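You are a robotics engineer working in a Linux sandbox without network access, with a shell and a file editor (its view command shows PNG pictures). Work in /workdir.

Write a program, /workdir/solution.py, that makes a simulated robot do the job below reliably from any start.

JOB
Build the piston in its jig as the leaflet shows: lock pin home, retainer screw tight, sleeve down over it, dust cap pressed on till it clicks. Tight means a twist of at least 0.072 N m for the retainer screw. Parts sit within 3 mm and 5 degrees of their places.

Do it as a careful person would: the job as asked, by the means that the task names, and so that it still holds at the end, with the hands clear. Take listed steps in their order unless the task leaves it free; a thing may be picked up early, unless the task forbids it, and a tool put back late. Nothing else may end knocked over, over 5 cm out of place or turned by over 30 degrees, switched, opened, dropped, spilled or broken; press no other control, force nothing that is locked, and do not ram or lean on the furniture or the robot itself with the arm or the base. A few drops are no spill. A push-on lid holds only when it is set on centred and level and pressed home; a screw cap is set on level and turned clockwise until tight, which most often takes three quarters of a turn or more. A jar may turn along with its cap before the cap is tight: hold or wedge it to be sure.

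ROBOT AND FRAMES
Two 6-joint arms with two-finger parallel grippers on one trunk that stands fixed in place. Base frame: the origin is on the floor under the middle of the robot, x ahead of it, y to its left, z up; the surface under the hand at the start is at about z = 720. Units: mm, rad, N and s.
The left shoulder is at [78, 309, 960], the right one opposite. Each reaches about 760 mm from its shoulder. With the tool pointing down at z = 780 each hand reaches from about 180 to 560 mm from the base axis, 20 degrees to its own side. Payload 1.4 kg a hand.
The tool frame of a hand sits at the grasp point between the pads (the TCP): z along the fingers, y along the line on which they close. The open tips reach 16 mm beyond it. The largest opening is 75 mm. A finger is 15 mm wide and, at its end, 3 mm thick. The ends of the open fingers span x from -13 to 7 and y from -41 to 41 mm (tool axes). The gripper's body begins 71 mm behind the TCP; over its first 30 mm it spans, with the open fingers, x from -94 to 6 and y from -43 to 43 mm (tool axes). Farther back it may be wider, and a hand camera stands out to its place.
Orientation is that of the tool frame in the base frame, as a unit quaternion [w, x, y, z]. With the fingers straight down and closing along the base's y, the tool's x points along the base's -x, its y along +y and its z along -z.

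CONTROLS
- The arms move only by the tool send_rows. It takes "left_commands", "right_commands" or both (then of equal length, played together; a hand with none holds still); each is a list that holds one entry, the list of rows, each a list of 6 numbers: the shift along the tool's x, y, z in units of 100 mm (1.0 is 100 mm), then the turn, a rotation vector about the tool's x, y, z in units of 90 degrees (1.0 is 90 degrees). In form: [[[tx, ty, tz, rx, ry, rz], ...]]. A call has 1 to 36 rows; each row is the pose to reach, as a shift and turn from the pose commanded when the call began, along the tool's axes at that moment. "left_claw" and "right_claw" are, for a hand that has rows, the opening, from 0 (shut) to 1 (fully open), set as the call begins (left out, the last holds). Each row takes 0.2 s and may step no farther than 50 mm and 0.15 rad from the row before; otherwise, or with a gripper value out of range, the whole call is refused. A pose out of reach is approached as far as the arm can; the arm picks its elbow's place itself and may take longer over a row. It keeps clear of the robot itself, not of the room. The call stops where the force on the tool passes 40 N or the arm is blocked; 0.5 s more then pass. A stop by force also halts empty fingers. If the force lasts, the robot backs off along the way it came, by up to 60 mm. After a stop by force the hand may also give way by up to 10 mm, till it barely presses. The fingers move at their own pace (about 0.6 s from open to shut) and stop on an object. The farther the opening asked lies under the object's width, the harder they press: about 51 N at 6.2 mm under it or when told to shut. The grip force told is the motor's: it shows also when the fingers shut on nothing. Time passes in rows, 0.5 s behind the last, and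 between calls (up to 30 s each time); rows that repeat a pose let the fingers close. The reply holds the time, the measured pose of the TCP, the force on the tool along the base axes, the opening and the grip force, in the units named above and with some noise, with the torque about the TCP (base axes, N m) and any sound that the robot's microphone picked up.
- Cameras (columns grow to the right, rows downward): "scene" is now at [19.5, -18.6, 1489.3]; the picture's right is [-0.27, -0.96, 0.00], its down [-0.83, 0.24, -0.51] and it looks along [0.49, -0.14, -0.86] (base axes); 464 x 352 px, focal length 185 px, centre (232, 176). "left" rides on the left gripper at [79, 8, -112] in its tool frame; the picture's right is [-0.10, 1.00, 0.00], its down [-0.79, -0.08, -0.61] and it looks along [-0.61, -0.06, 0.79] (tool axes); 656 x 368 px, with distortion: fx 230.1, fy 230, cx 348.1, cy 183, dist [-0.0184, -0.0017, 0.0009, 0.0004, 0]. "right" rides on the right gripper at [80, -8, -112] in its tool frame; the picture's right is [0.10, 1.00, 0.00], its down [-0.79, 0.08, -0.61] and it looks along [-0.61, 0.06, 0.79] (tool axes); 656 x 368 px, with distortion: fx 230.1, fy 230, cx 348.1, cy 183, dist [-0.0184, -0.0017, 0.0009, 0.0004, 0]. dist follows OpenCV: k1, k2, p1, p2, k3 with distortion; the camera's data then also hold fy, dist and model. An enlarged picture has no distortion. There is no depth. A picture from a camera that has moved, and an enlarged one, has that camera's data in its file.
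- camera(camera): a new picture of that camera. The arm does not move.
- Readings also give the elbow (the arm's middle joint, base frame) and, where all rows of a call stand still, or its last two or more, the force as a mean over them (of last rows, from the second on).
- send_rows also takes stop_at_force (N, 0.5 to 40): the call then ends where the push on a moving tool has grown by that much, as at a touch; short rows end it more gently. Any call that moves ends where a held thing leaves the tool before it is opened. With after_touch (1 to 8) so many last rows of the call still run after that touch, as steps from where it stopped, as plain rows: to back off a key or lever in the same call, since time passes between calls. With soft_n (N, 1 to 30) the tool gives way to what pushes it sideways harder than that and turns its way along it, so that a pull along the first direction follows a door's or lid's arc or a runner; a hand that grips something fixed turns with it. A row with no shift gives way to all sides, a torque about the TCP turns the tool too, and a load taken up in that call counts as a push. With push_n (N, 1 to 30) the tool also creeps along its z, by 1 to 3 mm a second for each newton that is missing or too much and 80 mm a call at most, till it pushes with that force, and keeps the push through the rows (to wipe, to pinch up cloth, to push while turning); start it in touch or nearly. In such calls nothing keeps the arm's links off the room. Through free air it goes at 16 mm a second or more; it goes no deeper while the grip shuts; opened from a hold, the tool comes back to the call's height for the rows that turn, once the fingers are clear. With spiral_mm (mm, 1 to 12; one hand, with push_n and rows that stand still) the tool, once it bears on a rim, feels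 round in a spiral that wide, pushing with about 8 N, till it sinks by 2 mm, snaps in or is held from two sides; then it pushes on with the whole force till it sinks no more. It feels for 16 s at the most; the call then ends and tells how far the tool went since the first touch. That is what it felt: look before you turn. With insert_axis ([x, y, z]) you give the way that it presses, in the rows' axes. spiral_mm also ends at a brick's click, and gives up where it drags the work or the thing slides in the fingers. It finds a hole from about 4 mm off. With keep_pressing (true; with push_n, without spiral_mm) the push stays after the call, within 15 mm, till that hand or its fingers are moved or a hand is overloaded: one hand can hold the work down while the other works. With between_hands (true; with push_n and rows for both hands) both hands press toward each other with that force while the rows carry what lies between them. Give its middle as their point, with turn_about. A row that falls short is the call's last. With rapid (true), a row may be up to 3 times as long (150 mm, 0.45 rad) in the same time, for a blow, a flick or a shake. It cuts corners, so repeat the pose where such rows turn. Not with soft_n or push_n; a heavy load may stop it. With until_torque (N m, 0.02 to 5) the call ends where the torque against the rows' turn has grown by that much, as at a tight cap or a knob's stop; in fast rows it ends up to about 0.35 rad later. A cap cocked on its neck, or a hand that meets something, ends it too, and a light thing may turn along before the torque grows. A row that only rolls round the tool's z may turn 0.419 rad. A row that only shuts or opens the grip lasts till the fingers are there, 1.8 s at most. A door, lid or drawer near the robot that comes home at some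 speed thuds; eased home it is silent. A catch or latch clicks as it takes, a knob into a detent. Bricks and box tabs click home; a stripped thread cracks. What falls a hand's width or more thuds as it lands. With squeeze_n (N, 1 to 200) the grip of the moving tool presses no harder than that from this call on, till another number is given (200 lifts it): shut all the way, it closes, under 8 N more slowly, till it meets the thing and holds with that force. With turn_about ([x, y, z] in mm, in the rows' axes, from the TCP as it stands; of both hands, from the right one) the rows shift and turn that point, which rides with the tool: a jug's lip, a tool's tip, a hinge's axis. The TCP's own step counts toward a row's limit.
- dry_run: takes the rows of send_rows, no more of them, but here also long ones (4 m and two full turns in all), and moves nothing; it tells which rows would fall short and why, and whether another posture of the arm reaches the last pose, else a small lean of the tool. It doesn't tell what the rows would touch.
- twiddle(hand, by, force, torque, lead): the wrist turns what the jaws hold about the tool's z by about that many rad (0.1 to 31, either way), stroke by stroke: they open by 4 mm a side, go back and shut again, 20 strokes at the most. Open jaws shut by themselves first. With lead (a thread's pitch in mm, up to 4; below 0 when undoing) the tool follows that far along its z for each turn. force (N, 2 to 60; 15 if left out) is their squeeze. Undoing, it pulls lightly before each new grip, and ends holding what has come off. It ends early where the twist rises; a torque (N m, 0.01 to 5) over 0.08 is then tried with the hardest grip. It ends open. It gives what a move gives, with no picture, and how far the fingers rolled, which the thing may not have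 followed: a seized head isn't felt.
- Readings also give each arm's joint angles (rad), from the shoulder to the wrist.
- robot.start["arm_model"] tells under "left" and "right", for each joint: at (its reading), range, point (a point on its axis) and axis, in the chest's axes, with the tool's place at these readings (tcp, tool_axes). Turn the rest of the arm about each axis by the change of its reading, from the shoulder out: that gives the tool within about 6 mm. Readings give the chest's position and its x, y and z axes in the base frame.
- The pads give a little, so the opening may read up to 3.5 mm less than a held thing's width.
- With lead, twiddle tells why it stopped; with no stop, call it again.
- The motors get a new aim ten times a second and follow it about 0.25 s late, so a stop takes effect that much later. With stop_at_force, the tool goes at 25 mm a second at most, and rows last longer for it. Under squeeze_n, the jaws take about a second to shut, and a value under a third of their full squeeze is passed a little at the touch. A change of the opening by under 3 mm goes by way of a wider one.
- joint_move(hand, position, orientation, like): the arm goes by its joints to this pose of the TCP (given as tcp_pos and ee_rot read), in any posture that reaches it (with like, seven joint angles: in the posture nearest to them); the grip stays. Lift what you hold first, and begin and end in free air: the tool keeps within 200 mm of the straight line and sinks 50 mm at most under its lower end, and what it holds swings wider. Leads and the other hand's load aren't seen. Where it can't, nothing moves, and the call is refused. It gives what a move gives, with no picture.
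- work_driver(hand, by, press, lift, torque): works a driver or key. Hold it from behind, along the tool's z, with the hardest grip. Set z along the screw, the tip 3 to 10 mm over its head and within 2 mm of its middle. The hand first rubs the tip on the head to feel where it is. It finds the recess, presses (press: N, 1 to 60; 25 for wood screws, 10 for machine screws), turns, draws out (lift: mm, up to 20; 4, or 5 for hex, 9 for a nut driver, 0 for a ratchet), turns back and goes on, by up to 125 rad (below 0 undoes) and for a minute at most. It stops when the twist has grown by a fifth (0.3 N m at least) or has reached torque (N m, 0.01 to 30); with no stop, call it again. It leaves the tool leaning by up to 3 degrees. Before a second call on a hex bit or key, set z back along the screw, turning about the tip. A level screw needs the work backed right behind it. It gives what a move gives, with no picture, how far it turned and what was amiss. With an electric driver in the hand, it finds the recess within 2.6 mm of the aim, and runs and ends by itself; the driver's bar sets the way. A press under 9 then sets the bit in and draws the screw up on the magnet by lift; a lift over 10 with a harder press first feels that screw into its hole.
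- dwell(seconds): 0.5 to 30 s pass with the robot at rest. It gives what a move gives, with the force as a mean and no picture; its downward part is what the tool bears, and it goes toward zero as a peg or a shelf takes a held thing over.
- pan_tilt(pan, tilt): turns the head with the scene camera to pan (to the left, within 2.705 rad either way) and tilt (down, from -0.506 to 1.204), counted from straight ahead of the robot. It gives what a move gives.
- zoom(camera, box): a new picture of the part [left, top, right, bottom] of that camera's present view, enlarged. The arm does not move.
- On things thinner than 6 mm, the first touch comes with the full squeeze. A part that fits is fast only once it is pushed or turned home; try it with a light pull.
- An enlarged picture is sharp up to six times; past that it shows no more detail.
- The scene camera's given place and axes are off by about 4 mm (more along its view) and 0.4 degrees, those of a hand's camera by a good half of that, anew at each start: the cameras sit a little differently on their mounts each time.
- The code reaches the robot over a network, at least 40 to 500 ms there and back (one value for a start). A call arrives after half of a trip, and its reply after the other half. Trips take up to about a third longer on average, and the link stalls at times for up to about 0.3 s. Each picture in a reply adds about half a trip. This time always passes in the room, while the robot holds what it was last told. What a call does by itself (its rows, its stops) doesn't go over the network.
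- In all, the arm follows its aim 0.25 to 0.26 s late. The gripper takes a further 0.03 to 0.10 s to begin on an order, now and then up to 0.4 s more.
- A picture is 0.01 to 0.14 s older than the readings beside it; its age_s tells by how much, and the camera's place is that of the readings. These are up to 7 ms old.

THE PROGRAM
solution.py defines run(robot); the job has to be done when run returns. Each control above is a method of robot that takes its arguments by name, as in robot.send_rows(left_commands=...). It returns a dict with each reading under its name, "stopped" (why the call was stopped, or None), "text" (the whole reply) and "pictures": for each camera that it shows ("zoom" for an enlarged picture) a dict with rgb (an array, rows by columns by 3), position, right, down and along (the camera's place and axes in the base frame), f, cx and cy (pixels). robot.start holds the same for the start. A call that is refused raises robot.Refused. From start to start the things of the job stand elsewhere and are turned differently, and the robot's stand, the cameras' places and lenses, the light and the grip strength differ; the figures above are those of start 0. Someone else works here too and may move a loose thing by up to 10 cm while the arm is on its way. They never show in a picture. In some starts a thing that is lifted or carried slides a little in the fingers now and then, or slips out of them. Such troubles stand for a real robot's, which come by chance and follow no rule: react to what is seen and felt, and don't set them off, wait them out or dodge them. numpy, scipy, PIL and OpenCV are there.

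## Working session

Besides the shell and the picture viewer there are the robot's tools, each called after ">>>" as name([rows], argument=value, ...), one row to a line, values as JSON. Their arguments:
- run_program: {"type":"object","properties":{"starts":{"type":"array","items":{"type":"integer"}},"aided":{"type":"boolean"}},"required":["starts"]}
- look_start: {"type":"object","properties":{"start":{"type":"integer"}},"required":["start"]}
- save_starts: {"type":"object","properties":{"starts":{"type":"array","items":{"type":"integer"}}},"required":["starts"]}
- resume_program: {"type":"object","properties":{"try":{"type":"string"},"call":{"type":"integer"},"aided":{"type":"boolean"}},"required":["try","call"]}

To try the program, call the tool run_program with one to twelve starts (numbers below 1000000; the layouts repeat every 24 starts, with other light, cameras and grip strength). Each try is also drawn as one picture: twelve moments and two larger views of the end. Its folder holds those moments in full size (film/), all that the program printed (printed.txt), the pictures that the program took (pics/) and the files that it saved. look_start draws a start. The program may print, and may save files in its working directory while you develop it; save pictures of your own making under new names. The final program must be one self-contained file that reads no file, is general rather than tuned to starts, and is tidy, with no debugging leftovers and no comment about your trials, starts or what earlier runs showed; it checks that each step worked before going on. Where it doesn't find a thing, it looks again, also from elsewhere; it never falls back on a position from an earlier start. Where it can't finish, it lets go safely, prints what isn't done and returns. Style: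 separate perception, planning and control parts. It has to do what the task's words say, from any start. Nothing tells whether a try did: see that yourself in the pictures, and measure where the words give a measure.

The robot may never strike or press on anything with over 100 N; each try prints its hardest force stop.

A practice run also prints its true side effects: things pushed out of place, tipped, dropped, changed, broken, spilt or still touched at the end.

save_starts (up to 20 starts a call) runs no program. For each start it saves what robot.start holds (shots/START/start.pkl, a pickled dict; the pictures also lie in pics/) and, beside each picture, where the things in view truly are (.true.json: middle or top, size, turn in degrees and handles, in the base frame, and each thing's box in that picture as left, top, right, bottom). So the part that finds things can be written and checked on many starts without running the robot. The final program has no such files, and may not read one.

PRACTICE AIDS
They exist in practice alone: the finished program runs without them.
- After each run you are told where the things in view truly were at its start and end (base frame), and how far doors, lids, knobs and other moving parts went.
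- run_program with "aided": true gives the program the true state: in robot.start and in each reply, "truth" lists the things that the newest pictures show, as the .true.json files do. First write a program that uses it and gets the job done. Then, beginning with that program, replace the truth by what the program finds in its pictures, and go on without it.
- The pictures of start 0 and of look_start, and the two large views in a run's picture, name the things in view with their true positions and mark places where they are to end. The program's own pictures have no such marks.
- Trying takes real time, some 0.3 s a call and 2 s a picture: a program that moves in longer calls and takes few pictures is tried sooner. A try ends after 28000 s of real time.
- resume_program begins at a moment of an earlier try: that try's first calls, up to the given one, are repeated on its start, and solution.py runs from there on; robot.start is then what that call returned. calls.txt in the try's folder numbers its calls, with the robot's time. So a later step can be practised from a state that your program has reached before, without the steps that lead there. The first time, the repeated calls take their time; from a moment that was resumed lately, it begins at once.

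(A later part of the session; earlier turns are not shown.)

```bash
cd /workdir; cat src/30_vision.py src/31_find.py src/32_eyes.py
```

```text
# ======================================================================================================
# Perception
# ======================================================================================================

# colour: typical RGB, spread of the hue, spread of the brightness (both on a log scale)
COLOURS = {
    "mat": ((51, 83, 63), 0.09, 0.8),
    "orange": ((135, 72, 40), 0.2, 0.6),
    "blue": ((52, 60, 78), 0.12, 0.7),
    "red": ((145, 25, 30), 0.3, 0.7),
    "brown": ((72, 48, 30), 0.15, 0.6),
    "yellow": ((165, 125, 12), 0.3, 0.7),
    "white": ((165, 163, 160), 0.1, 0.3),
    "grey": ((120, 121, 121), 0.1, 0.45),
    "dark": ((44, 46, 46), 0.1, 0.5),
}
WAYS = 12
CHANNEL = {name: WAYS + i for i, name in enumerate([*COLOURS, "metal"])}


def log_colour(rgb):
    level = np.log(np.asarray(rgb, np.float32) + 25)
    brightness = level.mean(-1, keepdims=True)
    return brightness, level - brightness


def likeness(rgb, colour):
    """How much each pixel looks like that colour, from 0 to 1."""
    if colour == "metal":
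        return 1 - likeness(rgb, "mat") - np.minimum(likeness(rgb, "red"), 1 - likeness(rgb, "mat"))
    typical, hue_spread, spread = COLOURS[colour]
    (brightness, hue), (level, shade) = log_colour(rgb), log_colour(typical)
    return np.exp(-0.5 * (((hue - shade) ** 2).sum(-1) / hue_spread ** 2 + ((brightness - level)[..., 0] / spread) ** 2))


class View:
    """An undistorted picture and the pose of its camera (x right, y down, z ahead)."""

    def __init__(self, rgb, focal, centre, pose):
        self.rgb, self.focal, self.centre, self.pose = rgb, focal, np.array(centre) - 0.5, pose
        self.size = np.array(rgb.shape[1::-1])
        brightness, hue = log_colour(cv2.GaussianBlur(rgb.astype(np.float32), (0, 0), 0.9))
        self.image = np.ascontiguousarray(brightness + 2 * hue)
        self.screens = []
        self.maps = {}

    @property
    def eye(self):
        return self.pose[:3, 3]

    def pixels(self, local):
        return self.centre + self.focal * local[..., :2] / np.maximum(local[..., 2:], 1)

    def project(self, points):
        return self.pixels((points - self.eye) @ self.pose[:3, :3])

    def inside(self, uv, border=2):
        return ((uv > border) & (uv < self.size - 1 - border)).all(-1)

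    def depth(self, points):
        return (points - self.eye) @ self.pose[:3, 2]

    def ray(self, uv):
        flat = (np.asarray(uv, float) - self.centre) / self.focal
        return unit(flat @ self.pose[:3, :2].T + self.pose[:3, 2])

    def at_height(self, uv, z):
        ray = self.ray(uv)
        return self.eye + ray * (z - self.eye[2]) / np.minimum(ray[..., 2:], -0.02)

    def around(self, point, radius):
        """The part of the picture that shows a ball; None if it is out of sight."""
        uv, half = self.project(point), radius * self.focal / max(self.depth(point), radius)
        low, high = np.maximum(uv - half, 0).astype(int), np.minimum(uv + half, self.size).astype(int)
        if self.depth(point) < 30 or (high - low).min() < 16:
            return None
        part = View(self.rgb[low[1]:high[1], low[0]:high[0]], self.focal, self.centre + 0.5 - low, self.pose)
        part.screens = [(shape, T) for shape, T in self.screens if part.silhouette([(shape, T)], 4).any()]
        return part

    def screened(self, points, but=None):
        hidden = np.zeros(len(points), bool)
        for shape, T in self.screens:
            if shape is not but:
                back = inv(T)
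                hidden |= shape.hides(place(back, self.eye), place(back, points))
        return hidden

    def silhouette(self, things, scale=1):
        mask = np.zeros(np.round(self.size[::-1] / scale).astype(int), np.uint8)
        for shape, T in things:
            for hull in shape.hulls:
                corners = place(T, hull.corners)
                if self.depth(corners).min() > 5:
                    outline = np.clip(self.project(corners) / scale, -9999, 9999).round().astype(np.int32)
                    cv2.fillConvexPoly(mask, cv2.convexHull(outline), 1)
        return mask

    def outline(self, shape, T):
        """The edge points of a shape that face the camera: point, pixel, normal, weight, and whether in sight."""
        M = inv(self.pose) @ T
        eye = inv(M)[:3, 3]
        rows = shape.edges(eye)
        local = place(M, rows[:, :3])
        uv = self.pixels(local)
        run = self.pixels(local + 0.1 * rows[:, 3:6] @ M[:3, :3].T) - uv
        keep = (rows[:, 6] > 0) & (local[:, 2] > 20) & (norm(run, axis=1) * local[:, 2] / self.focal > 0.02)
        keep &= ~shape.hides(eye, rows[:, :3])
        points, uv = rows[keep, :3], uv[keep]
        in_sight = self.inside(uv) & ~self.screened(place(T, points), shape)
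        return points, uv, unit(run[keep, ::-1]) * [-1, 1], rows[keep, 6], in_sight

    def spots(self, shape, T):
        """The pixels and colours of the coloured surfaces that are in sight."""
        points = place(T, shape.spots)
        uv = self.project(points)
        keep = ~shape.hides(place(inv(T), self.eye), shape.spots) & self.inside(uv) & ~self.screened(points, shape)
        return uv[keep], np.array(shape.spot_colours, str)[keep]

    def seek(self, uv, normals, reach):
        """For each pixel: how far along its normal the likeliest edge lies, and how strong it is."""
        steps = np.arange(-np.ceil(reach) - 2, np.ceil(reach) + 2.1, 0.5)
        profile = 0
        for aside in (-1.5, 0, 1.5):
            at = (uv + aside * normals[:, ::-1] * [1, -1])[:, None] + steps[:, None] * normals[:, None]
            profile += cv2.remap(self.image, at.astype(np.float32), None, cv2.INTER_LINEAR, None, cv2.BORDER_REPLICATE)
        slope = norm(profile[:, 2:] - profile[:, :-2], axis=2) / 3
        before, middle, after, steps = slope[:, :-2], slope[:, 1:-1], slope[:, 2:], steps[2:-2]
        merit = np.sqrt(np.minimum(middle, 0.25)) * np.exp(-(steps / reach) ** 2) * (middle >= after) * (middle > before)
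        best = np.arange(len(uv)), merit.argmax(1)
        a, b, c = before[best], middle[best], after[best]
        between_steps = np.clip(0.5 * (a - c) / np.minimum(a - 2 * b + c, -1e-9), -0.5, 0.5)
        return steps[best[1]] + 0.5 * between_steps, b * (merit[best] > 0)

    def evidence(self, scale):
        """Coarse maps, one for edges of each direction and one for each colour."""
        if scale not in self.maps:
            size = tuple(np.round(self.size / scale).astype(int))
            image, rgb = (cv2.resize(a, size, interpolation=cv2.INTER_AREA) for a in (self.image, self.rgb))
            gx, gy = cv2.Sobel(image, -1, 1, 0) / 8, cv2.Sobel(image, -1, 0, 1) / 8
            xx, yy, xy = (gx * gx).sum(2), (gy * gy).sum(2), (gx * gy).sum(2)
            maps = []
            for a in np.arange(WAYS) * np.pi / WAYS:
                across = np.maximum(np.cos(a) ** 2 * xx + np.sin(a) ** 2 * yy + np.sin(2 * a) * xy, 0)
                clean = np.maximum(np.sqrt(across) - np.sqrt(np.maximum(xx + yy - across, 0)), 0)
                maps.append(cv2.dilate(np.float32(clean / (clean + 0.04)), np.ones((2, 2), np.uint8)))
            self.maps[scale] = np.array(maps + [likeness(rgb, colour) for colour in CHANNEL], np.float32)
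        return self.maps[scale]


def slide(view, shape, poses, reach, level=False, spare=()):
    """Slides each pose across the picture by up to reach mm to where it matches best; the best come first.

    With level, a pose keeps its height. The silhouettes of the things in spare count for little.
    """
    middle = shape.skin.mean(0)
    density = view.focal / max(np.median(view.depth(place(poses, middle))), 30)
    scale = int(np.clip(round(density * shape.gap * 0.8), 1, 8))
    span = int(np.ceil(min(reach * density / scale, 60)))
    maps = view.evidence(scale)
    if spare:
        maps = maps * (1 - 0.8 * cv2.dilate(view.silhouette(spare, scale), np.ones((3, 3)))).astype(np.float32)
    pad = 2 * span + 1
    maps = np.pad(maps, ((0, 0), (pad, pad), (pad, pad)), constant_values=0.15)
    windows = np.lib.stride_tricks.sliding_window_view(maps, (pad, pad), (1, 2))
    found = []
    for T in poses:
        _, uv, normals, weights, in_sight = view.outline(shape, T)
        spots, colours = view.spots(shape, T)
        if in_sight.sum() < 10:
            continue
        unseen = weights[~in_sight].sum() / weights.sum()
        some = np.flatnonzero(in_sight)[::1 + in_sight.sum() // 160]
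        channels = np.r_[np.round(bearing(normals[some]) * WAYS / np.pi) % WAYS, [CHANNEL[c] for c in colours]]
        shares = np.r_[weights[some] / weights[some].sum(), np.full(len(spots), 0.35 / max(len(spots), 1))]
        cells = np.round((np.vstack([uv[some], spots]) + 0.5) / scale).astype(int) + span + 1
        scores = np.tensordot(shares.astype(np.float32), windows[channels.astype(int), cells[:, 1], cells[:, 0]], 1)
        centre = place(T, middle)
        pixel = view.project(centre) + (np.array(np.unravel_index(scores.argmax(), scores.shape)[::-1]) - span) * scale
        goal = view.at_height(pixel, centre[2]) if level else view.eye + view.ray(pixel) * norm(centre - view.eye)
        found.append((scores.max() * (1 - 0.4 * unseen), shift(goal - centre) @ T))
    return [T for _, T in sorted(found, key=lambda item: -item[0])]


def belief(T, shifts, turns, middle=(0, 0, 0)):
    """What is known of a pose, as the information on its twist: spreads along and about the world's axes."""
    to_world = adjoint(frame(T[:3, :3]) @ shift(-np.asarray(middle)))
    return to_world.T @ np.diag(np.r_[shifts * np.ones(3), turns * np.ones(3)] ** -2.0) @ to_world


class Fit:
    """A shape drawn onto the edges of one or more views: its pose, how well it matches, and how sure that is."""

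    def __init__(self, views, shape, T, prior, reaches=(8, 6, 4, 3, 2.5, 2), anchor=None):
        anchor = T if anchor is None else anchor
        self.information = np.zeros((6, 6))
        for reach in reaches:
            matches = [m for m in (self.match(view, shape, T, reach) for view in views) if m]
            for _ in range(2):
                terms = [self.normal_equations(T, reach, *m) for m in matches]
                self.information = sum((t[0] for t in terms), np.zeros((6, 6)))
                pull = sum(t[1] for t in terms) - prior @ untwist(inv(anchor) @ T)
                T = T @ twist(np.linalg.solve(self.information + prior, pull))
        self.pose = T
        self.edges, self.colour, self.seen = np.mean([self.judge(view, shape, T) for view in views], 0)
        self.score = self.edges * (0.4 + 0.6 * self.colour) * (0.6 + 0.4 * self.seen)

    @staticmethod
    def match(view, shape, T, reach):
        points, uv, normals, weights, ok = view.outline(shape, T)
        if ok.sum() >= 5:
            offsets, strength = view.seek(uv[ok], normals[ok], reach)
            weights = weights[ok] * strength / (strength + 0.04)
            return view, points[ok], uv[ok] + offsets[:, None] * normals[ok], normals[ok], weights

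    @staticmethod
    def normal_equations(T, reach, view, points, pixels, normals, weights):
        M = inv(view.pose) @ T
        local = place(M, points)
        miss = ((pixels - view.pixels(local)) * normals).sum(1)
        lever = np.c_[normals, -(normals * local[:, :2]).sum(1) / local[:, 2]] * view.focal / local[:, 2:] @ M[:3, :3]
        J = np.c_[lever, np.cross(points, lever)]
        weights = 0.25 * weights / (1 + (miss / (0.35 * reach)) ** 2) ** 2
        return J.T @ (J * weights[:, None]), J.T @ (weights * miss)

    @staticmethod
    def judge(view, shape, T):
        """The share of edges that are there, of colours that are right, and of the outline that is in sight."""
        _, uv, normals, weights, ok = view.outline(shape, T)
        if ok.sum() < 10:
            return 0, 0, 0
        offsets, strength = view.seek(uv[ok], normals[ok], 2.5)
        slack = np.clip(0.2 * view.focal / view.depth(T[:3, 3]), 0.7, 1.5)
        edges = np.average(strength / (strength + 0.02) * np.exp(-0.5 * (offsets / slack) ** 2), weights=weights[ok])
        spots, colours = view.spots(shape, T)
        rgb = view.rgb[tuple(spots.round().astype(int).T[::-1])]
        right = [np.minimum(1, 2 * likeness(rgb[colours == c], c)).sum() for c in set(colours)]
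        return edges, (sum(right) + 0.5) / (len(spots) + 1), weights[ok].sum() / weights.sum()
AREA = np.array([[190, -560], [770, 450]])


def coloured_spots(view, kind, spare):
    """Spots on the table where the thing's colour shows outside the things in spare, the richest first."""
    mask = np.uint8(likeness(cv2.GaussianBlur(view.rgb, (0, 0), 0.7), kind.colour) > (0.75 if kind.colour == "metal" else 0.5))
    mask &= 1 - cv2.dilate(view.silhouette(spare), np.ones((5, 5)))
    mask = cv2.morphologyEx(mask, cv2.MORPH_OPEN, np.ones((2, 2)))
    if kind.colour == "metal":
        _, labels, sizes, centres = cv2.connectedComponentsWithStats(mask)
        across = np.maximum(sizes[:, 2], sizes[:, 3]) * view.depth(view.at_height(centres, TABLE)) / view.focal
        mask &= (across < 2 * kind.radius + 90)[labels]
    height = TABLE + place(kind.rests[0], kind.middle)[2]
    points = view.at_height(np.argwhere(mask)[:, ::-1], height)
    points = points[((points[:, :2] > AREA[0]) & (points[:, :2] < AREA[1])).all(1)]
    areas = (view.depth(points) / view.focal) ** 2
    spots = []
    while len(points) and len(spots) < 12:
        cells = np.unique(points[:, :2] // kind.radius, axis=0, return_inverse=True)[1]
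        spot = points[cells == np.bincount(cells, areas).argmax()].mean(0)
        for _ in range(3):
            near = norm(points - spot, axis=1) < 1.1 * kind.radius
            spot = points[near].mean(0)
        if areas[near].sum() > 0.08 * kind.radius ** 2:
            spots.append(spot)
        points, areas = points[~near], areas[~near]
    return spots


def settle_on(view, kind, poses, reach, spare=(), height=1.5):
    """The best fit of a thing that lies near one of the poses, or None."""
    middle = place(poses[0], kind.middle)
    view = view.around(middle, kind.radius + reach + 10)
    best = None
    if view is not None:
        for T in slide(view, kind.shape, poses, reach, True, spare)[:4]:
            lean = 0.012 if abs(T[2, 2]) > 0.99 else 0.12
            fit = Fit([view], kind.shape, T, belief(T, np.array([8, 8, height]), np.array([lean, lean, 0.15]), kind.middle))
            if best is None or fit.score > best.score:
                best = fit
    return best


def stands_free(view, shape, T):
    """The share of a thing's surroundings in the picture that is bare mat or a known thing."""
    own = view.silhouette([(shape, T)])
    around = cv2.dilate(own, np.ones((15, 15))) > cv2.dilate(own, np.ones((7, 7)))
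    known = cv2.dilate(view.silhouette(view.screens), np.ones((7, 7)))[around]
    return np.mean((likeness(view.rgb[around], "mat") > 0.3) | (known > 0)) if around.any() else 0


def find(view, kind, spare, rests=None):
    """The places in a view where a thing may lie, as fits, the likeliest first."""
    fits = []
    for spot in coloured_spots(view, kind, spare):
        for rest in rests or kind.rests:
            fit = settle_on(view, kind, kind.lying(rest, spot, kind.headings(rest)), max(8, 0.7 * kind.radius), spare)
            if fit:
                fit.score *= min(1, 0.1 + 1.2 * stands_free(view, kind.shape, fit.pose))
                fits.append(fit)
        if fits and max(f.score for f in fits) > 0.58 and kind.radius > 20:
            break
    distinct = []
    for fit in sorted(fits, key=lambda f: -f.score):
        middle = place(fit.pose, kind.middle)
        if fit.score > kind.least and all(norm(middle - place(f.pose, kind.middle)) > 15 for f in distinct):
            distinct.append(fit)
    return distinct


def find_leaflet(view):
    """The leaflet as a block that leans on its lower edge, and its pose; None if it is not in the picture."""
    brightness, hue = log_colour(view.rgb)
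    paper = np.uint8((brightness[..., 0] > np.log(115)) & (norm(hue, axis=2) < 0.2))
    table = np.zeros_like(paper)
    corners = np.array([[x, y, TABLE] for x, y in ((550, -560), (850, -560), (850, 520), (550, 520))])
    cv2.fillConvexPoly(table, view.project(corners).round().astype(np.int32), 1)
    paper = cv2.morphologyEx(paper & table, cv2.MORPH_CLOSE, np.ones((5, 5)))
    for outline in sorted(cv2.findContours(paper, cv2.RETR_EXTERNAL, cv2.CHAIN_APPROX_NONE)[0], key=cv2.contourArea)[:-5:-1]:
        corners = view.at_height(cv2.approxPolyDP(cv2.convexHull(outline), 4, True)[:, 0], TABLE)
        for a, b in sorted(zip(corners, np.roll(corners, 1, 0)), key=lambda side: side[0][0] + side[1][0]):
            if abs(a[1] - b[1]) > max(220, 2 * abs(a[0] - b[0])):
                half = norm(a - b) / 2 + 10
                shape = Shape(30)
                shape.block([-6, -half, -5], [40, half, 300])
                heading = bearing(np.cross((a - b) * np.sign(a[1] - b[1]), Z))
                return shape, shift((a + b) / 2) @ spin(Z, heading) @ spin(Y, 0.1)
    return None
class Eyes:
    """Takes the pictures and turns them into views of the bench."""

    def __init__(self, robot, bench, arms):
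        self.robot, self.bench, self.arms = robot, bench, arms
        self.head = None

    def screens(self):
        """All that can stand in a camera's way."""
        hands = [(hand_shape(round(arm.width)), arm.tool) for arm in self.arms]
        loads = [(self.bench.shapes[arm.load], arm.tool @ arm.grip) for arm in self.arms if arm.load]
        return self.bench.things() + hands + loads

    def zoom(self, camera, box):
        return self.robot.zoom(camera=camera, box=[int(round(b)) for b in box])["pictures"]["zoom"]

    def face_bench(self):
        self.robot.pan_tilt(pan=0.0, tilt=1.0)
        picture = self.robot.camera(camera="scene")["pictures"]["scene"]
        self.head = View(picture["rgb"], picture["f"], (picture["cx"], picture["cy"]), camera_pose(picture))

    def overview(self, columns):
        """The bench as the head sees it, put together from enlarged pictures."""
        uv = self.head.project(np.array([[x, y, TABLE] for x in AREA[:, 0] for y in AREA[:, 1]]))
        top, bottom = self.head.project(np.array([[700, 0, TABLE + 170], [AREA[0, 0], 0, TABLE]]))[:, 1]
        width = int(np.ceil(0.88 * np.ptp(uv[:, 0]) / columns / 29)) * 29
        height = width * 22 // 29
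        rows = int(np.ceil((bottom - top) / height - 0.25))
        left, top = int(uv[:, 0].mean() - columns * width / 2), int(min(top, (top + bottom - rows * height) / 2 + 4))
        tiles = [[self.zoom("scene", [u, v, u + width, v + height]) for u in left + width * np.arange(columns)]
                 for v in top + height * np.arange(rows)]
        first = tiles[0][0]
        rgb = np.vstack([np.hstack([tile["rgb"] for tile in row]) for row in tiles])
        return View(rgb, first["f"], (first["cx"], first["cy"]), self.head.pose)

    def look(self, arm, centre, radius):
        """An enlarged view of a ball from a hand's camera."""
        pose, lens = arm.camera, arm.lens
        local = place(inv(pose), centre)
        if local[2] < 0.3 * norm(local):
            raise Trouble(f"the {arm.side} camera does not face what it should see")
        middle = np.array([lens["cx"], lens["cy"]]) + lens["f"] * local[:2] / local[2]
        half = lens["size"] * np.clip(lens["f"] * radius * norm(local) / local[2] ** 2 / lens["size"][1], 1 / 12, 0.5)
        middle = np.clip(middle, half, lens["size"] - half)
        picture = self.zoom(arm.side, np.r_[middle - half, middle + half])
        view = View(picture["rgb"], picture["f"], (picture["cx"], picture["cy"]), pose)
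        view.screens = self.screens()
        return view

    def fit_mount(self, arm):
        """Finds where the camera sits on the hand from its picture of the open fingers."""
        fingers, mount = hand_shape(round(arm.width)), arm.model.mount
        view = self.look(arm, place(arm.tool, [0, 0, 4]), 36)
        view.pose, view.screens = mount, []
        fits = [Fit([view], fingers, T, belief(T, 2, 0.004, mount[:3, 3])) for T in slide(view, fingers, HERE[None], 7)]
        if fits and fits[0].edges > 0.3:
            arm.model.mount = inv(fits[0].pose) @ mount
        return bool(fits) and fits[0].edges > 0.3

    def sight_jig(self, arm, reach):
        """Teaches the arm's model with one picture of the jig, which may show up to reach mm off its place."""
        shape, jig = self.bench.shapes["jig"], self.bench.poses["jig"]
        view = self.look(arm, place(jig, 35 * Z), 72 + reach)
        turned = shift(jig[:3, 3]) @ spin(view.pose[:3, 2], np.array([0, -1, 1]) * reach * 0.1 * DEG) @ frame(jig[:3, :3])
        fits = [Fit([view], shape, T, belief(T, 15, 0.1), (12, 10, 8, 6, 4, 3, 2, 2))
                for T in slide(view, shape, turned, reach)[:2]]
        fit = max(fits, key=lambda f: f.score, default=None)
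        if fit is None or fit.edges < 0.42:
            return False
        arm.model.learn(arm.posture, jig @ inv(fit.pose) @ view.pose, jig, fit.information)
        return True

    def register(self, arm, view):
        """Sets a view, and the arm that took it, true on the jig."""
        shape, jig = self.bench.shapes["jig"], self.bench.poses["jig"]
        turn = adjoint(frame(jig[:3, :3].T))
        prior = np.linalg.inv(turn @ arm.model.doubt(arm.posture, jig[:3, 3], 3) @ turn.T)
        fits = [Fit([view], shape, jig, prior)]
        if fits[0].edges < 0.55:
            fits += [Fit([view], shape, T, prior, anchor=jig) for T in slide(view, shape, jig[None], 14)]
        fit = max(fits, key=lambda f: f.edges)
        if fit.edges < 0.35:
            raise Trouble(f"the {arm.side} camera does not make out the jig")
        view.pose = jig @ inv(fit.pose) @ view.pose
        arm.model.set_true(arm.posture, view.pose @ inv(arm.model.mount))
        view.screens = self.screens()
        return fit
```

```bash
cd /workdir; cat src/40_planner.py src/41_grasps.py
```

```text
# ======================================================================================================
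# Planning
# ======================================================================================================

LEVERS = np.array([500, 500, 400, 280, 280, 170])
ROOM = [Prism(shift([0, 0, 700]), [165, 450, 200]), Prism(shift([0, 0, 1200]), [60, 60, 400], 60),
        Prism(shift([900, 0, 900]), [100, 900, 400])]
FAR = 60.0


class Planner:
    """Finds postures and ways that keep the arms clear of the things, of the room and of each other."""

    def __init__(self, bench, arms):
        self.bench, self.arms = bench, arms
        self.random = np.random.default_rng(0)

    def other(self, arm):
        return next(a for a in self.arms if a is not arm)

    def load_balls(self, arm):
        if arm.load is None:
            return np.zeros((0, 4))
        skin = place(arm.grip, self.bench.shapes[arm.load].skin)
        return np.c_[skin, np.ones(len(skin))][::1 + len(skin) // 60]

    def clearance(self, arm, q, opening=None, extra=None, but=(), alone=False):
        """For each posture, the least distance of arm, hand and load from all but the things in but (up to FAR)."""
        q = np.atleast_2d(q)
        least = np.full(len(q), -FAR)
        ok = self.within_range(arm, q)
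        if ok.any():
            centres, radii = arm.model.balls(q[ok], arm.width if opening is None else opening,
                                             self.load_balls(arm) if extra is None else extra)
            gaps = np.minimum(centres[..., 2] - TABLE - radii, FAR)
            radii = np.broadcast_to(radii, gaps.shape)
            squares = (centres ** 2).sum(-1)
            for prism in self.bench.prisms(but) + ROOM:
                middle = prism.pose[:3, 3]
                near = squares - 2 * centres @ middle + middle @ middle < (norm(prism.half) + radii + gaps) ** 2
                near[:, :3] = False
                if near.any():
                    gaps[near] = np.minimum(gaps[near], prism.distance(centres[near]) - radii[near])
            least[ok] = gaps.min(1)
            if not alone:
                other = self.other(arm)
                spots, sizes = other.model.balls(other.posture, other.width, self.load_balls(other))
                apart = np.sqrt(abs(squares[..., None] - 2 * centres @ spots.T + (spots ** 2).sum(1)))
                least[ok] = np.minimum(least[ok], (apart - sizes - radii[..., None]).min((1, 2)) - 10)
        return least

    @staticmethod
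    def within_range(arm, q, slack=0.04):
        return arm.kinematics.slack(q) > slack

    def route(self, arm, goal, margin=25.0):
        """Postures that lead to the goal; close to both ends the margin shrinks to what is there."""
        ends = np.array([arm.posture, goal])
        poses, room = arm.model.tool(ends), self.clearance(arm, ends)
        nodes = np.vstack([ends, self.stopovers(arm, poses, margin)])
        lengths = norm((nodes[:, None] - nodes) * LEVERS, axis=2) + 30
        checked = set()
        for _ in range(150):
            total, previous = dijkstra(lengths, indices=0, return_predecessors=True)
            if total[1] > 1e6:
                break
            stops = [1]
            while stops[0]:
                stops.insert(0, previous[stops[0]])
            for a, b in zip(stops, stops[1:]):
                if (a, b) not in checked:
                    q = np.linspace(nodes[a], nodes[b], int(lengths[a, b] / 14) + 2)
                    away = norm(arm.model.tool(q)[:, None, :3, 3] - poses[:, :3, 3], axis=2)
                    if (self.clearance(arm, q) < np.minimum(margin, (room - 1.5 + 0.25 * away).min(1))).any():
                        lengths[a, b] = lengths[b, a] = 1e7
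                        break
                    checked.add((a, b))
            else:
                return nodes[stops[1:]]
        if margin > 15:
            return self.route(arm, goal, 14.0)
        raise Trouble(f"no free way for the {arm.side} arm")

    def stopovers(self, arm, ends, margin):
        """Free postures above and behind both ends of a way, and scattered between them."""
        random, count = self.random, 150
        inward = unit((arm.kinematics.base - ends[:, :3, 3]) * [1, 1, 0])
        near = [shift(up * Z + back * inward[i]) @ ends[i] for i in (0, 1) for up, back in
                ((30, 0), (60, 0), (110, 0), (180, 0), (40, 40), (90, 60), (160, 90), (0, 60), (30, 130))]
        near += [T @ shift(-back * Z) for T in ends for back in (40, 90)]
        poses = between(ends[0], ends[1], count - 1)
        poses[:, :3, :3] = rotation(np.outer(random.normal(0, 0.4, count), Z)) @ poses[:, :3, :3]
        poses[:, :3, 3] += random.normal(0, 90, (count, 3)) + 60 * Z + 70 * inward.mean(0)
        q = arm.model.solve(np.vstack([near, poses]), 1)
        needed = np.r_[np.full(len(near), min(margin, 8)), np.full(count, margin + 5)]
        return q[self.clearance(arm, q) > needed][:70]

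    def viewpoints(self, arm, target, distances, margin=25.0, lift=(12, 26), but=(), count=1500):
        """Free postures, and their cameras' places, from which the hand's camera sees a target past its fingers."""
        random = self.random
        wrist = random.uniform([-1.5, -1.0, -1.9], [0.3, 1.0, 1.9], (count, 3))
        R = spin(Z, bearing(target - arm.kinematics.base)) @ spin(Y, wrist[:, 0]) @ spin(X, wrist[:, 1]) @ spin(Z, wrist[:, 2]) @ DOWN
        aside, up = random.uniform(-0.3, 0.3, count), random.uniform(*lift, count) * DEG
        seen_at = unit(np.c_[aside, -np.tan(up), np.ones(count)]) * random.uniform(*distances, (count, 1))
        q = arm.model.solve(shift(target) @ R @ shift(-place(arm.model.mount, seen_at)), 1)
        q = q[self.within_range(arm, q, 0.1)]
        q = q[self.clearance(arm, q) > margin]
        eyes = (arm.model.tool(q) @ arm.model.mount)[:, :3, 3]
        clear = self.in_sight(arm, eyes, target, but)
        return q[clear], eyes[clear]

    def in_sight(self, arm, eyes, target, but=(), beam=6.0):
        """From which of the eyes neither a thing nor the other arm stands before the target."""
        ways = unit(eyes - target)
        lines = target + ways[:, None] * np.arange(12, 150, 8)[:, None]
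        clear = np.ones(len(eyes), bool)
        for prism in self.bench.prisms(but):
            clear &= prism.distance(lines).min(1) > 2
        other = self.other(arm)
        spots, sizes = other.model.balls(other.posture, other.width)
        along = np.clip(ways @ (spots - target).T, 0, norm(eyes - target, axis=1)[:, None])
        gaps = norm(target + along[..., None] * ways[:, None] - spots, axis=2) - sizes
        return clear & ((gaps > np.minimum(beam, 0.2 * along)) | (along < 4)).all(1)
class Move:
    """A hand's grasp on a part (the tool in the part's frame), and the pose in which it sets the part down."""

    def __init__(self, arm, hold, spare, grasp, goal, cost):
        self.arm, self.hold, self.grasp, self.goal, self.cost = arm, hold, grasp, goal, cost
        self.opening = min(OPEN, hold.width + spare)


class GraspPlanner:
    """Chooses hand and grasp so that a part can be both picked up and put where it has to go."""

    LIFT = 30.0

    def __init__(self, planner):
        self.planner, self.bench = planner, planner.bench

    @staticmethod
    def ease(arm, poses):
        """How awkward each of the tool's poses is for the arm; infinite out of reach or down on the table."""
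        q = arm.kinematics.solve(poses)
        slack = arm.kinematics.slack(q)
        corners = np.array([[80, 0, -115, 1], [-90, 45, -75, 1], [-90, -45, -75, 1]])
        cost = 0.25 / np.maximum(slack, 0.01) + 0.6 * q[..., 4] ** 2 + 0.1 * q[..., 5] ** 2
        cost += 6 * poses[..., 2, 1] ** 2 + 0.8 * (1 + poses[..., 2, 2])
        return np.where((slack > 0.08) & ((poses[..., 2, :] @ corners.T).min(-1) > TABLE + 8), cost, np.inf)

    def with_room(self, arm, cost, poses, opening, needed, but=()):
        """Adds to the costs what it takes to be in these poses with the jaws so far open."""
        cost, some = cost.copy(), np.isfinite(cost)
        if some.any():
            room = self.planner.clearance(arm, arm.model.solve(poses[some], 1), opening, np.zeros((0, 4)), but, True)
            cost[some] += np.where(room > needed, 2 / np.maximum(room - needed + 1, 1), np.inf)
        return cost

    def pick_costs(self, arm, part, hold, T, spare):
        poses, opening = T @ hold.grasps, min(OPEN, hold.width + spare)
        cost = self.ease(arm, poses)
        if part.name == "driver":
            cost[abs(hold.grasps[:, 0, 1]) > 0.01] = np.inf
        cost = self.with_room(arm, cost, poses, opening, 0.3)
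        cost = self.with_room(arm, cost, poses, hold.width, 0.3, [part.name])
        for lift in (0.3 * self.LIFT, self.LIFT):
            cost = self.with_room(arm, cost, shift(lift * Z) @ poses, opening, 0.3)
        return cost

    def seat_costs(self, arm, part, hold, seat):
        if not hold.seats:
            return np.full(len(hold.grasps), np.inf)
        poses, above = (part.before(seat, distance) @ hold.grasps for distance in (part.short, part.entry + 14))
        cost = (self.ease(arm, poses) + self.ease(arm, above)) / 2
        wrist = place(poses, [-44, 0, -240]) - place(seat, part.tip)
        cost += (0.3 + part.force / 5) * (norm(np.cross(wrist, seat[:3, 2]), axis=1) / 120) ** 2
        cost = self.with_room(arm, cost, poses, hold.width + 10, 2, [part.name])
        return self.with_room(arm, cost, above, hold.width, 6, [part.name])

    def costs(self, method, part, *arguments):
        return {(arm, hold): method(arm, part, hold, *arguments) for arm in self.planner.arms for hold in part.holds}

    @staticmethod
    def link(first, second, spare, goal):
        """The best move with the costs first at the one end and second at the other."""
        moves = []
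        for arm, hold in first:
            total = first[arm, hold] + hold.least_alike(second[arm, hold])
            a = total.argmin()
            b = np.where(hold.alike == hold.alike[a], second[arm, hold], np.inf).argmin()
            moves.append(Move(arm, hold, spare, hold.grasps[a], goal @ hold.grasps[b] @ inv(hold.grasps[a]), total[a]))
        return min(moves, key=lambda move: move.cost)

    def choose(self, part, seat):
        """The next move for a part, and whether that ends in its seat; if not, it lays the part out better."""
        seats = self.costs(self.seat_costs, part, seat)
        options = []
        for spare, penalty in ((18, 0), (11, 1.5), (7, 4)):
            picks = self.costs(self.pick_costs, part, self.bench.poses[part.name], spare)
            direct = self.link(picks, seats, spare, seat)
            options.append((direct.cost + penalty, direct, True))
            if min(option[0] for option in options) > 9 and part.name != "driver":
                options += [(move.cost + penalty, move, False) for move in self.lay_outs(part, spare, picks, seats)]
            cost, move, seated = min(options, key=lambda option: option[0])
            if cost < 11:
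                break
        if not np.isfinite(cost):
            raise Trouble(f"no hand can get at the {part.name}")
        return move, seated

    def free_spots(self, part, count=6):
        """Spots on the table with room for a part and a hand, spread over the middle of the bench."""
        x, y = grid(np.arange(300, 540, 20.0), np.arange(-300, 301, 20.0))
        spots = np.c_[x, y, np.full(len(x), TABLE + 10)]
        room = np.min([prism.distance(spots) for prism in self.bench.prisms([part.name])], 0) - KINDS[part.name].radius
        merit, chosen = np.where(room > 12, np.minimum(room, 60) - abs(y) / 15 - abs(x - 400) / 8, -np.inf), []
        while len(chosen) < count and np.isfinite(merit).any():
            chosen.append(spots[merit.argmax()])
            merit[norm(spots - chosen[-1], axis=1) < 75] = -np.inf
        return chosen

    def lay_outs(self, part, spare, picks, seats):
        """Moves to free spots, with the cost of going on from there to the seat added."""
        kind, kept = KINDS[part.name], self.bench.poses[part.name]
        picks = {key: cost for key, cost in picks.items() if np.isfinite(cost).any()}
        seats = {key: cost for key, cost in seats.items() if np.isfinite(cost).any()}
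        poses = np.array([T for spot in self.free_spots(part) for rest in kind.stable
                          for T in kind.lying(rest, spot, np.arange(0, 360, 30 if abs(rest[2, 2]) < 0.99 else 360) * DEG)])
        if not (picks and seats and len(poses)):
            return []

        def estimate(costs):
            totals = []
            for (arm, hold), cost in costs.items():
                cost = hold.least_alike(cost)
                some = np.isfinite(cost)
                totals.append((self.ease(arm, poses[:, None] @ hold.grasps[some]) + cost[some]).min(1))
            return np.min(totals, 0)

        moves = []
        for T in poses[np.argsort(estimate(picks) + np.minimum(estimate(seats), 30))[:12]]:
            self.bench.poses[part.name] = T
            there = {(arm, hold): self.pick_costs(arm, part, hold, T, 18) for arm, hold in {**picks, **seats}}
            move = self.link(picks, there, spare, T)
            move.cost += min(self.link(seats, there, spare, T).cost, 30)
            moves += [move] * bool(np.isfinite(move.cost))
            if len(moves) == 3:
                break
        self.bench.poses[part.name] = kept
        return moves
```

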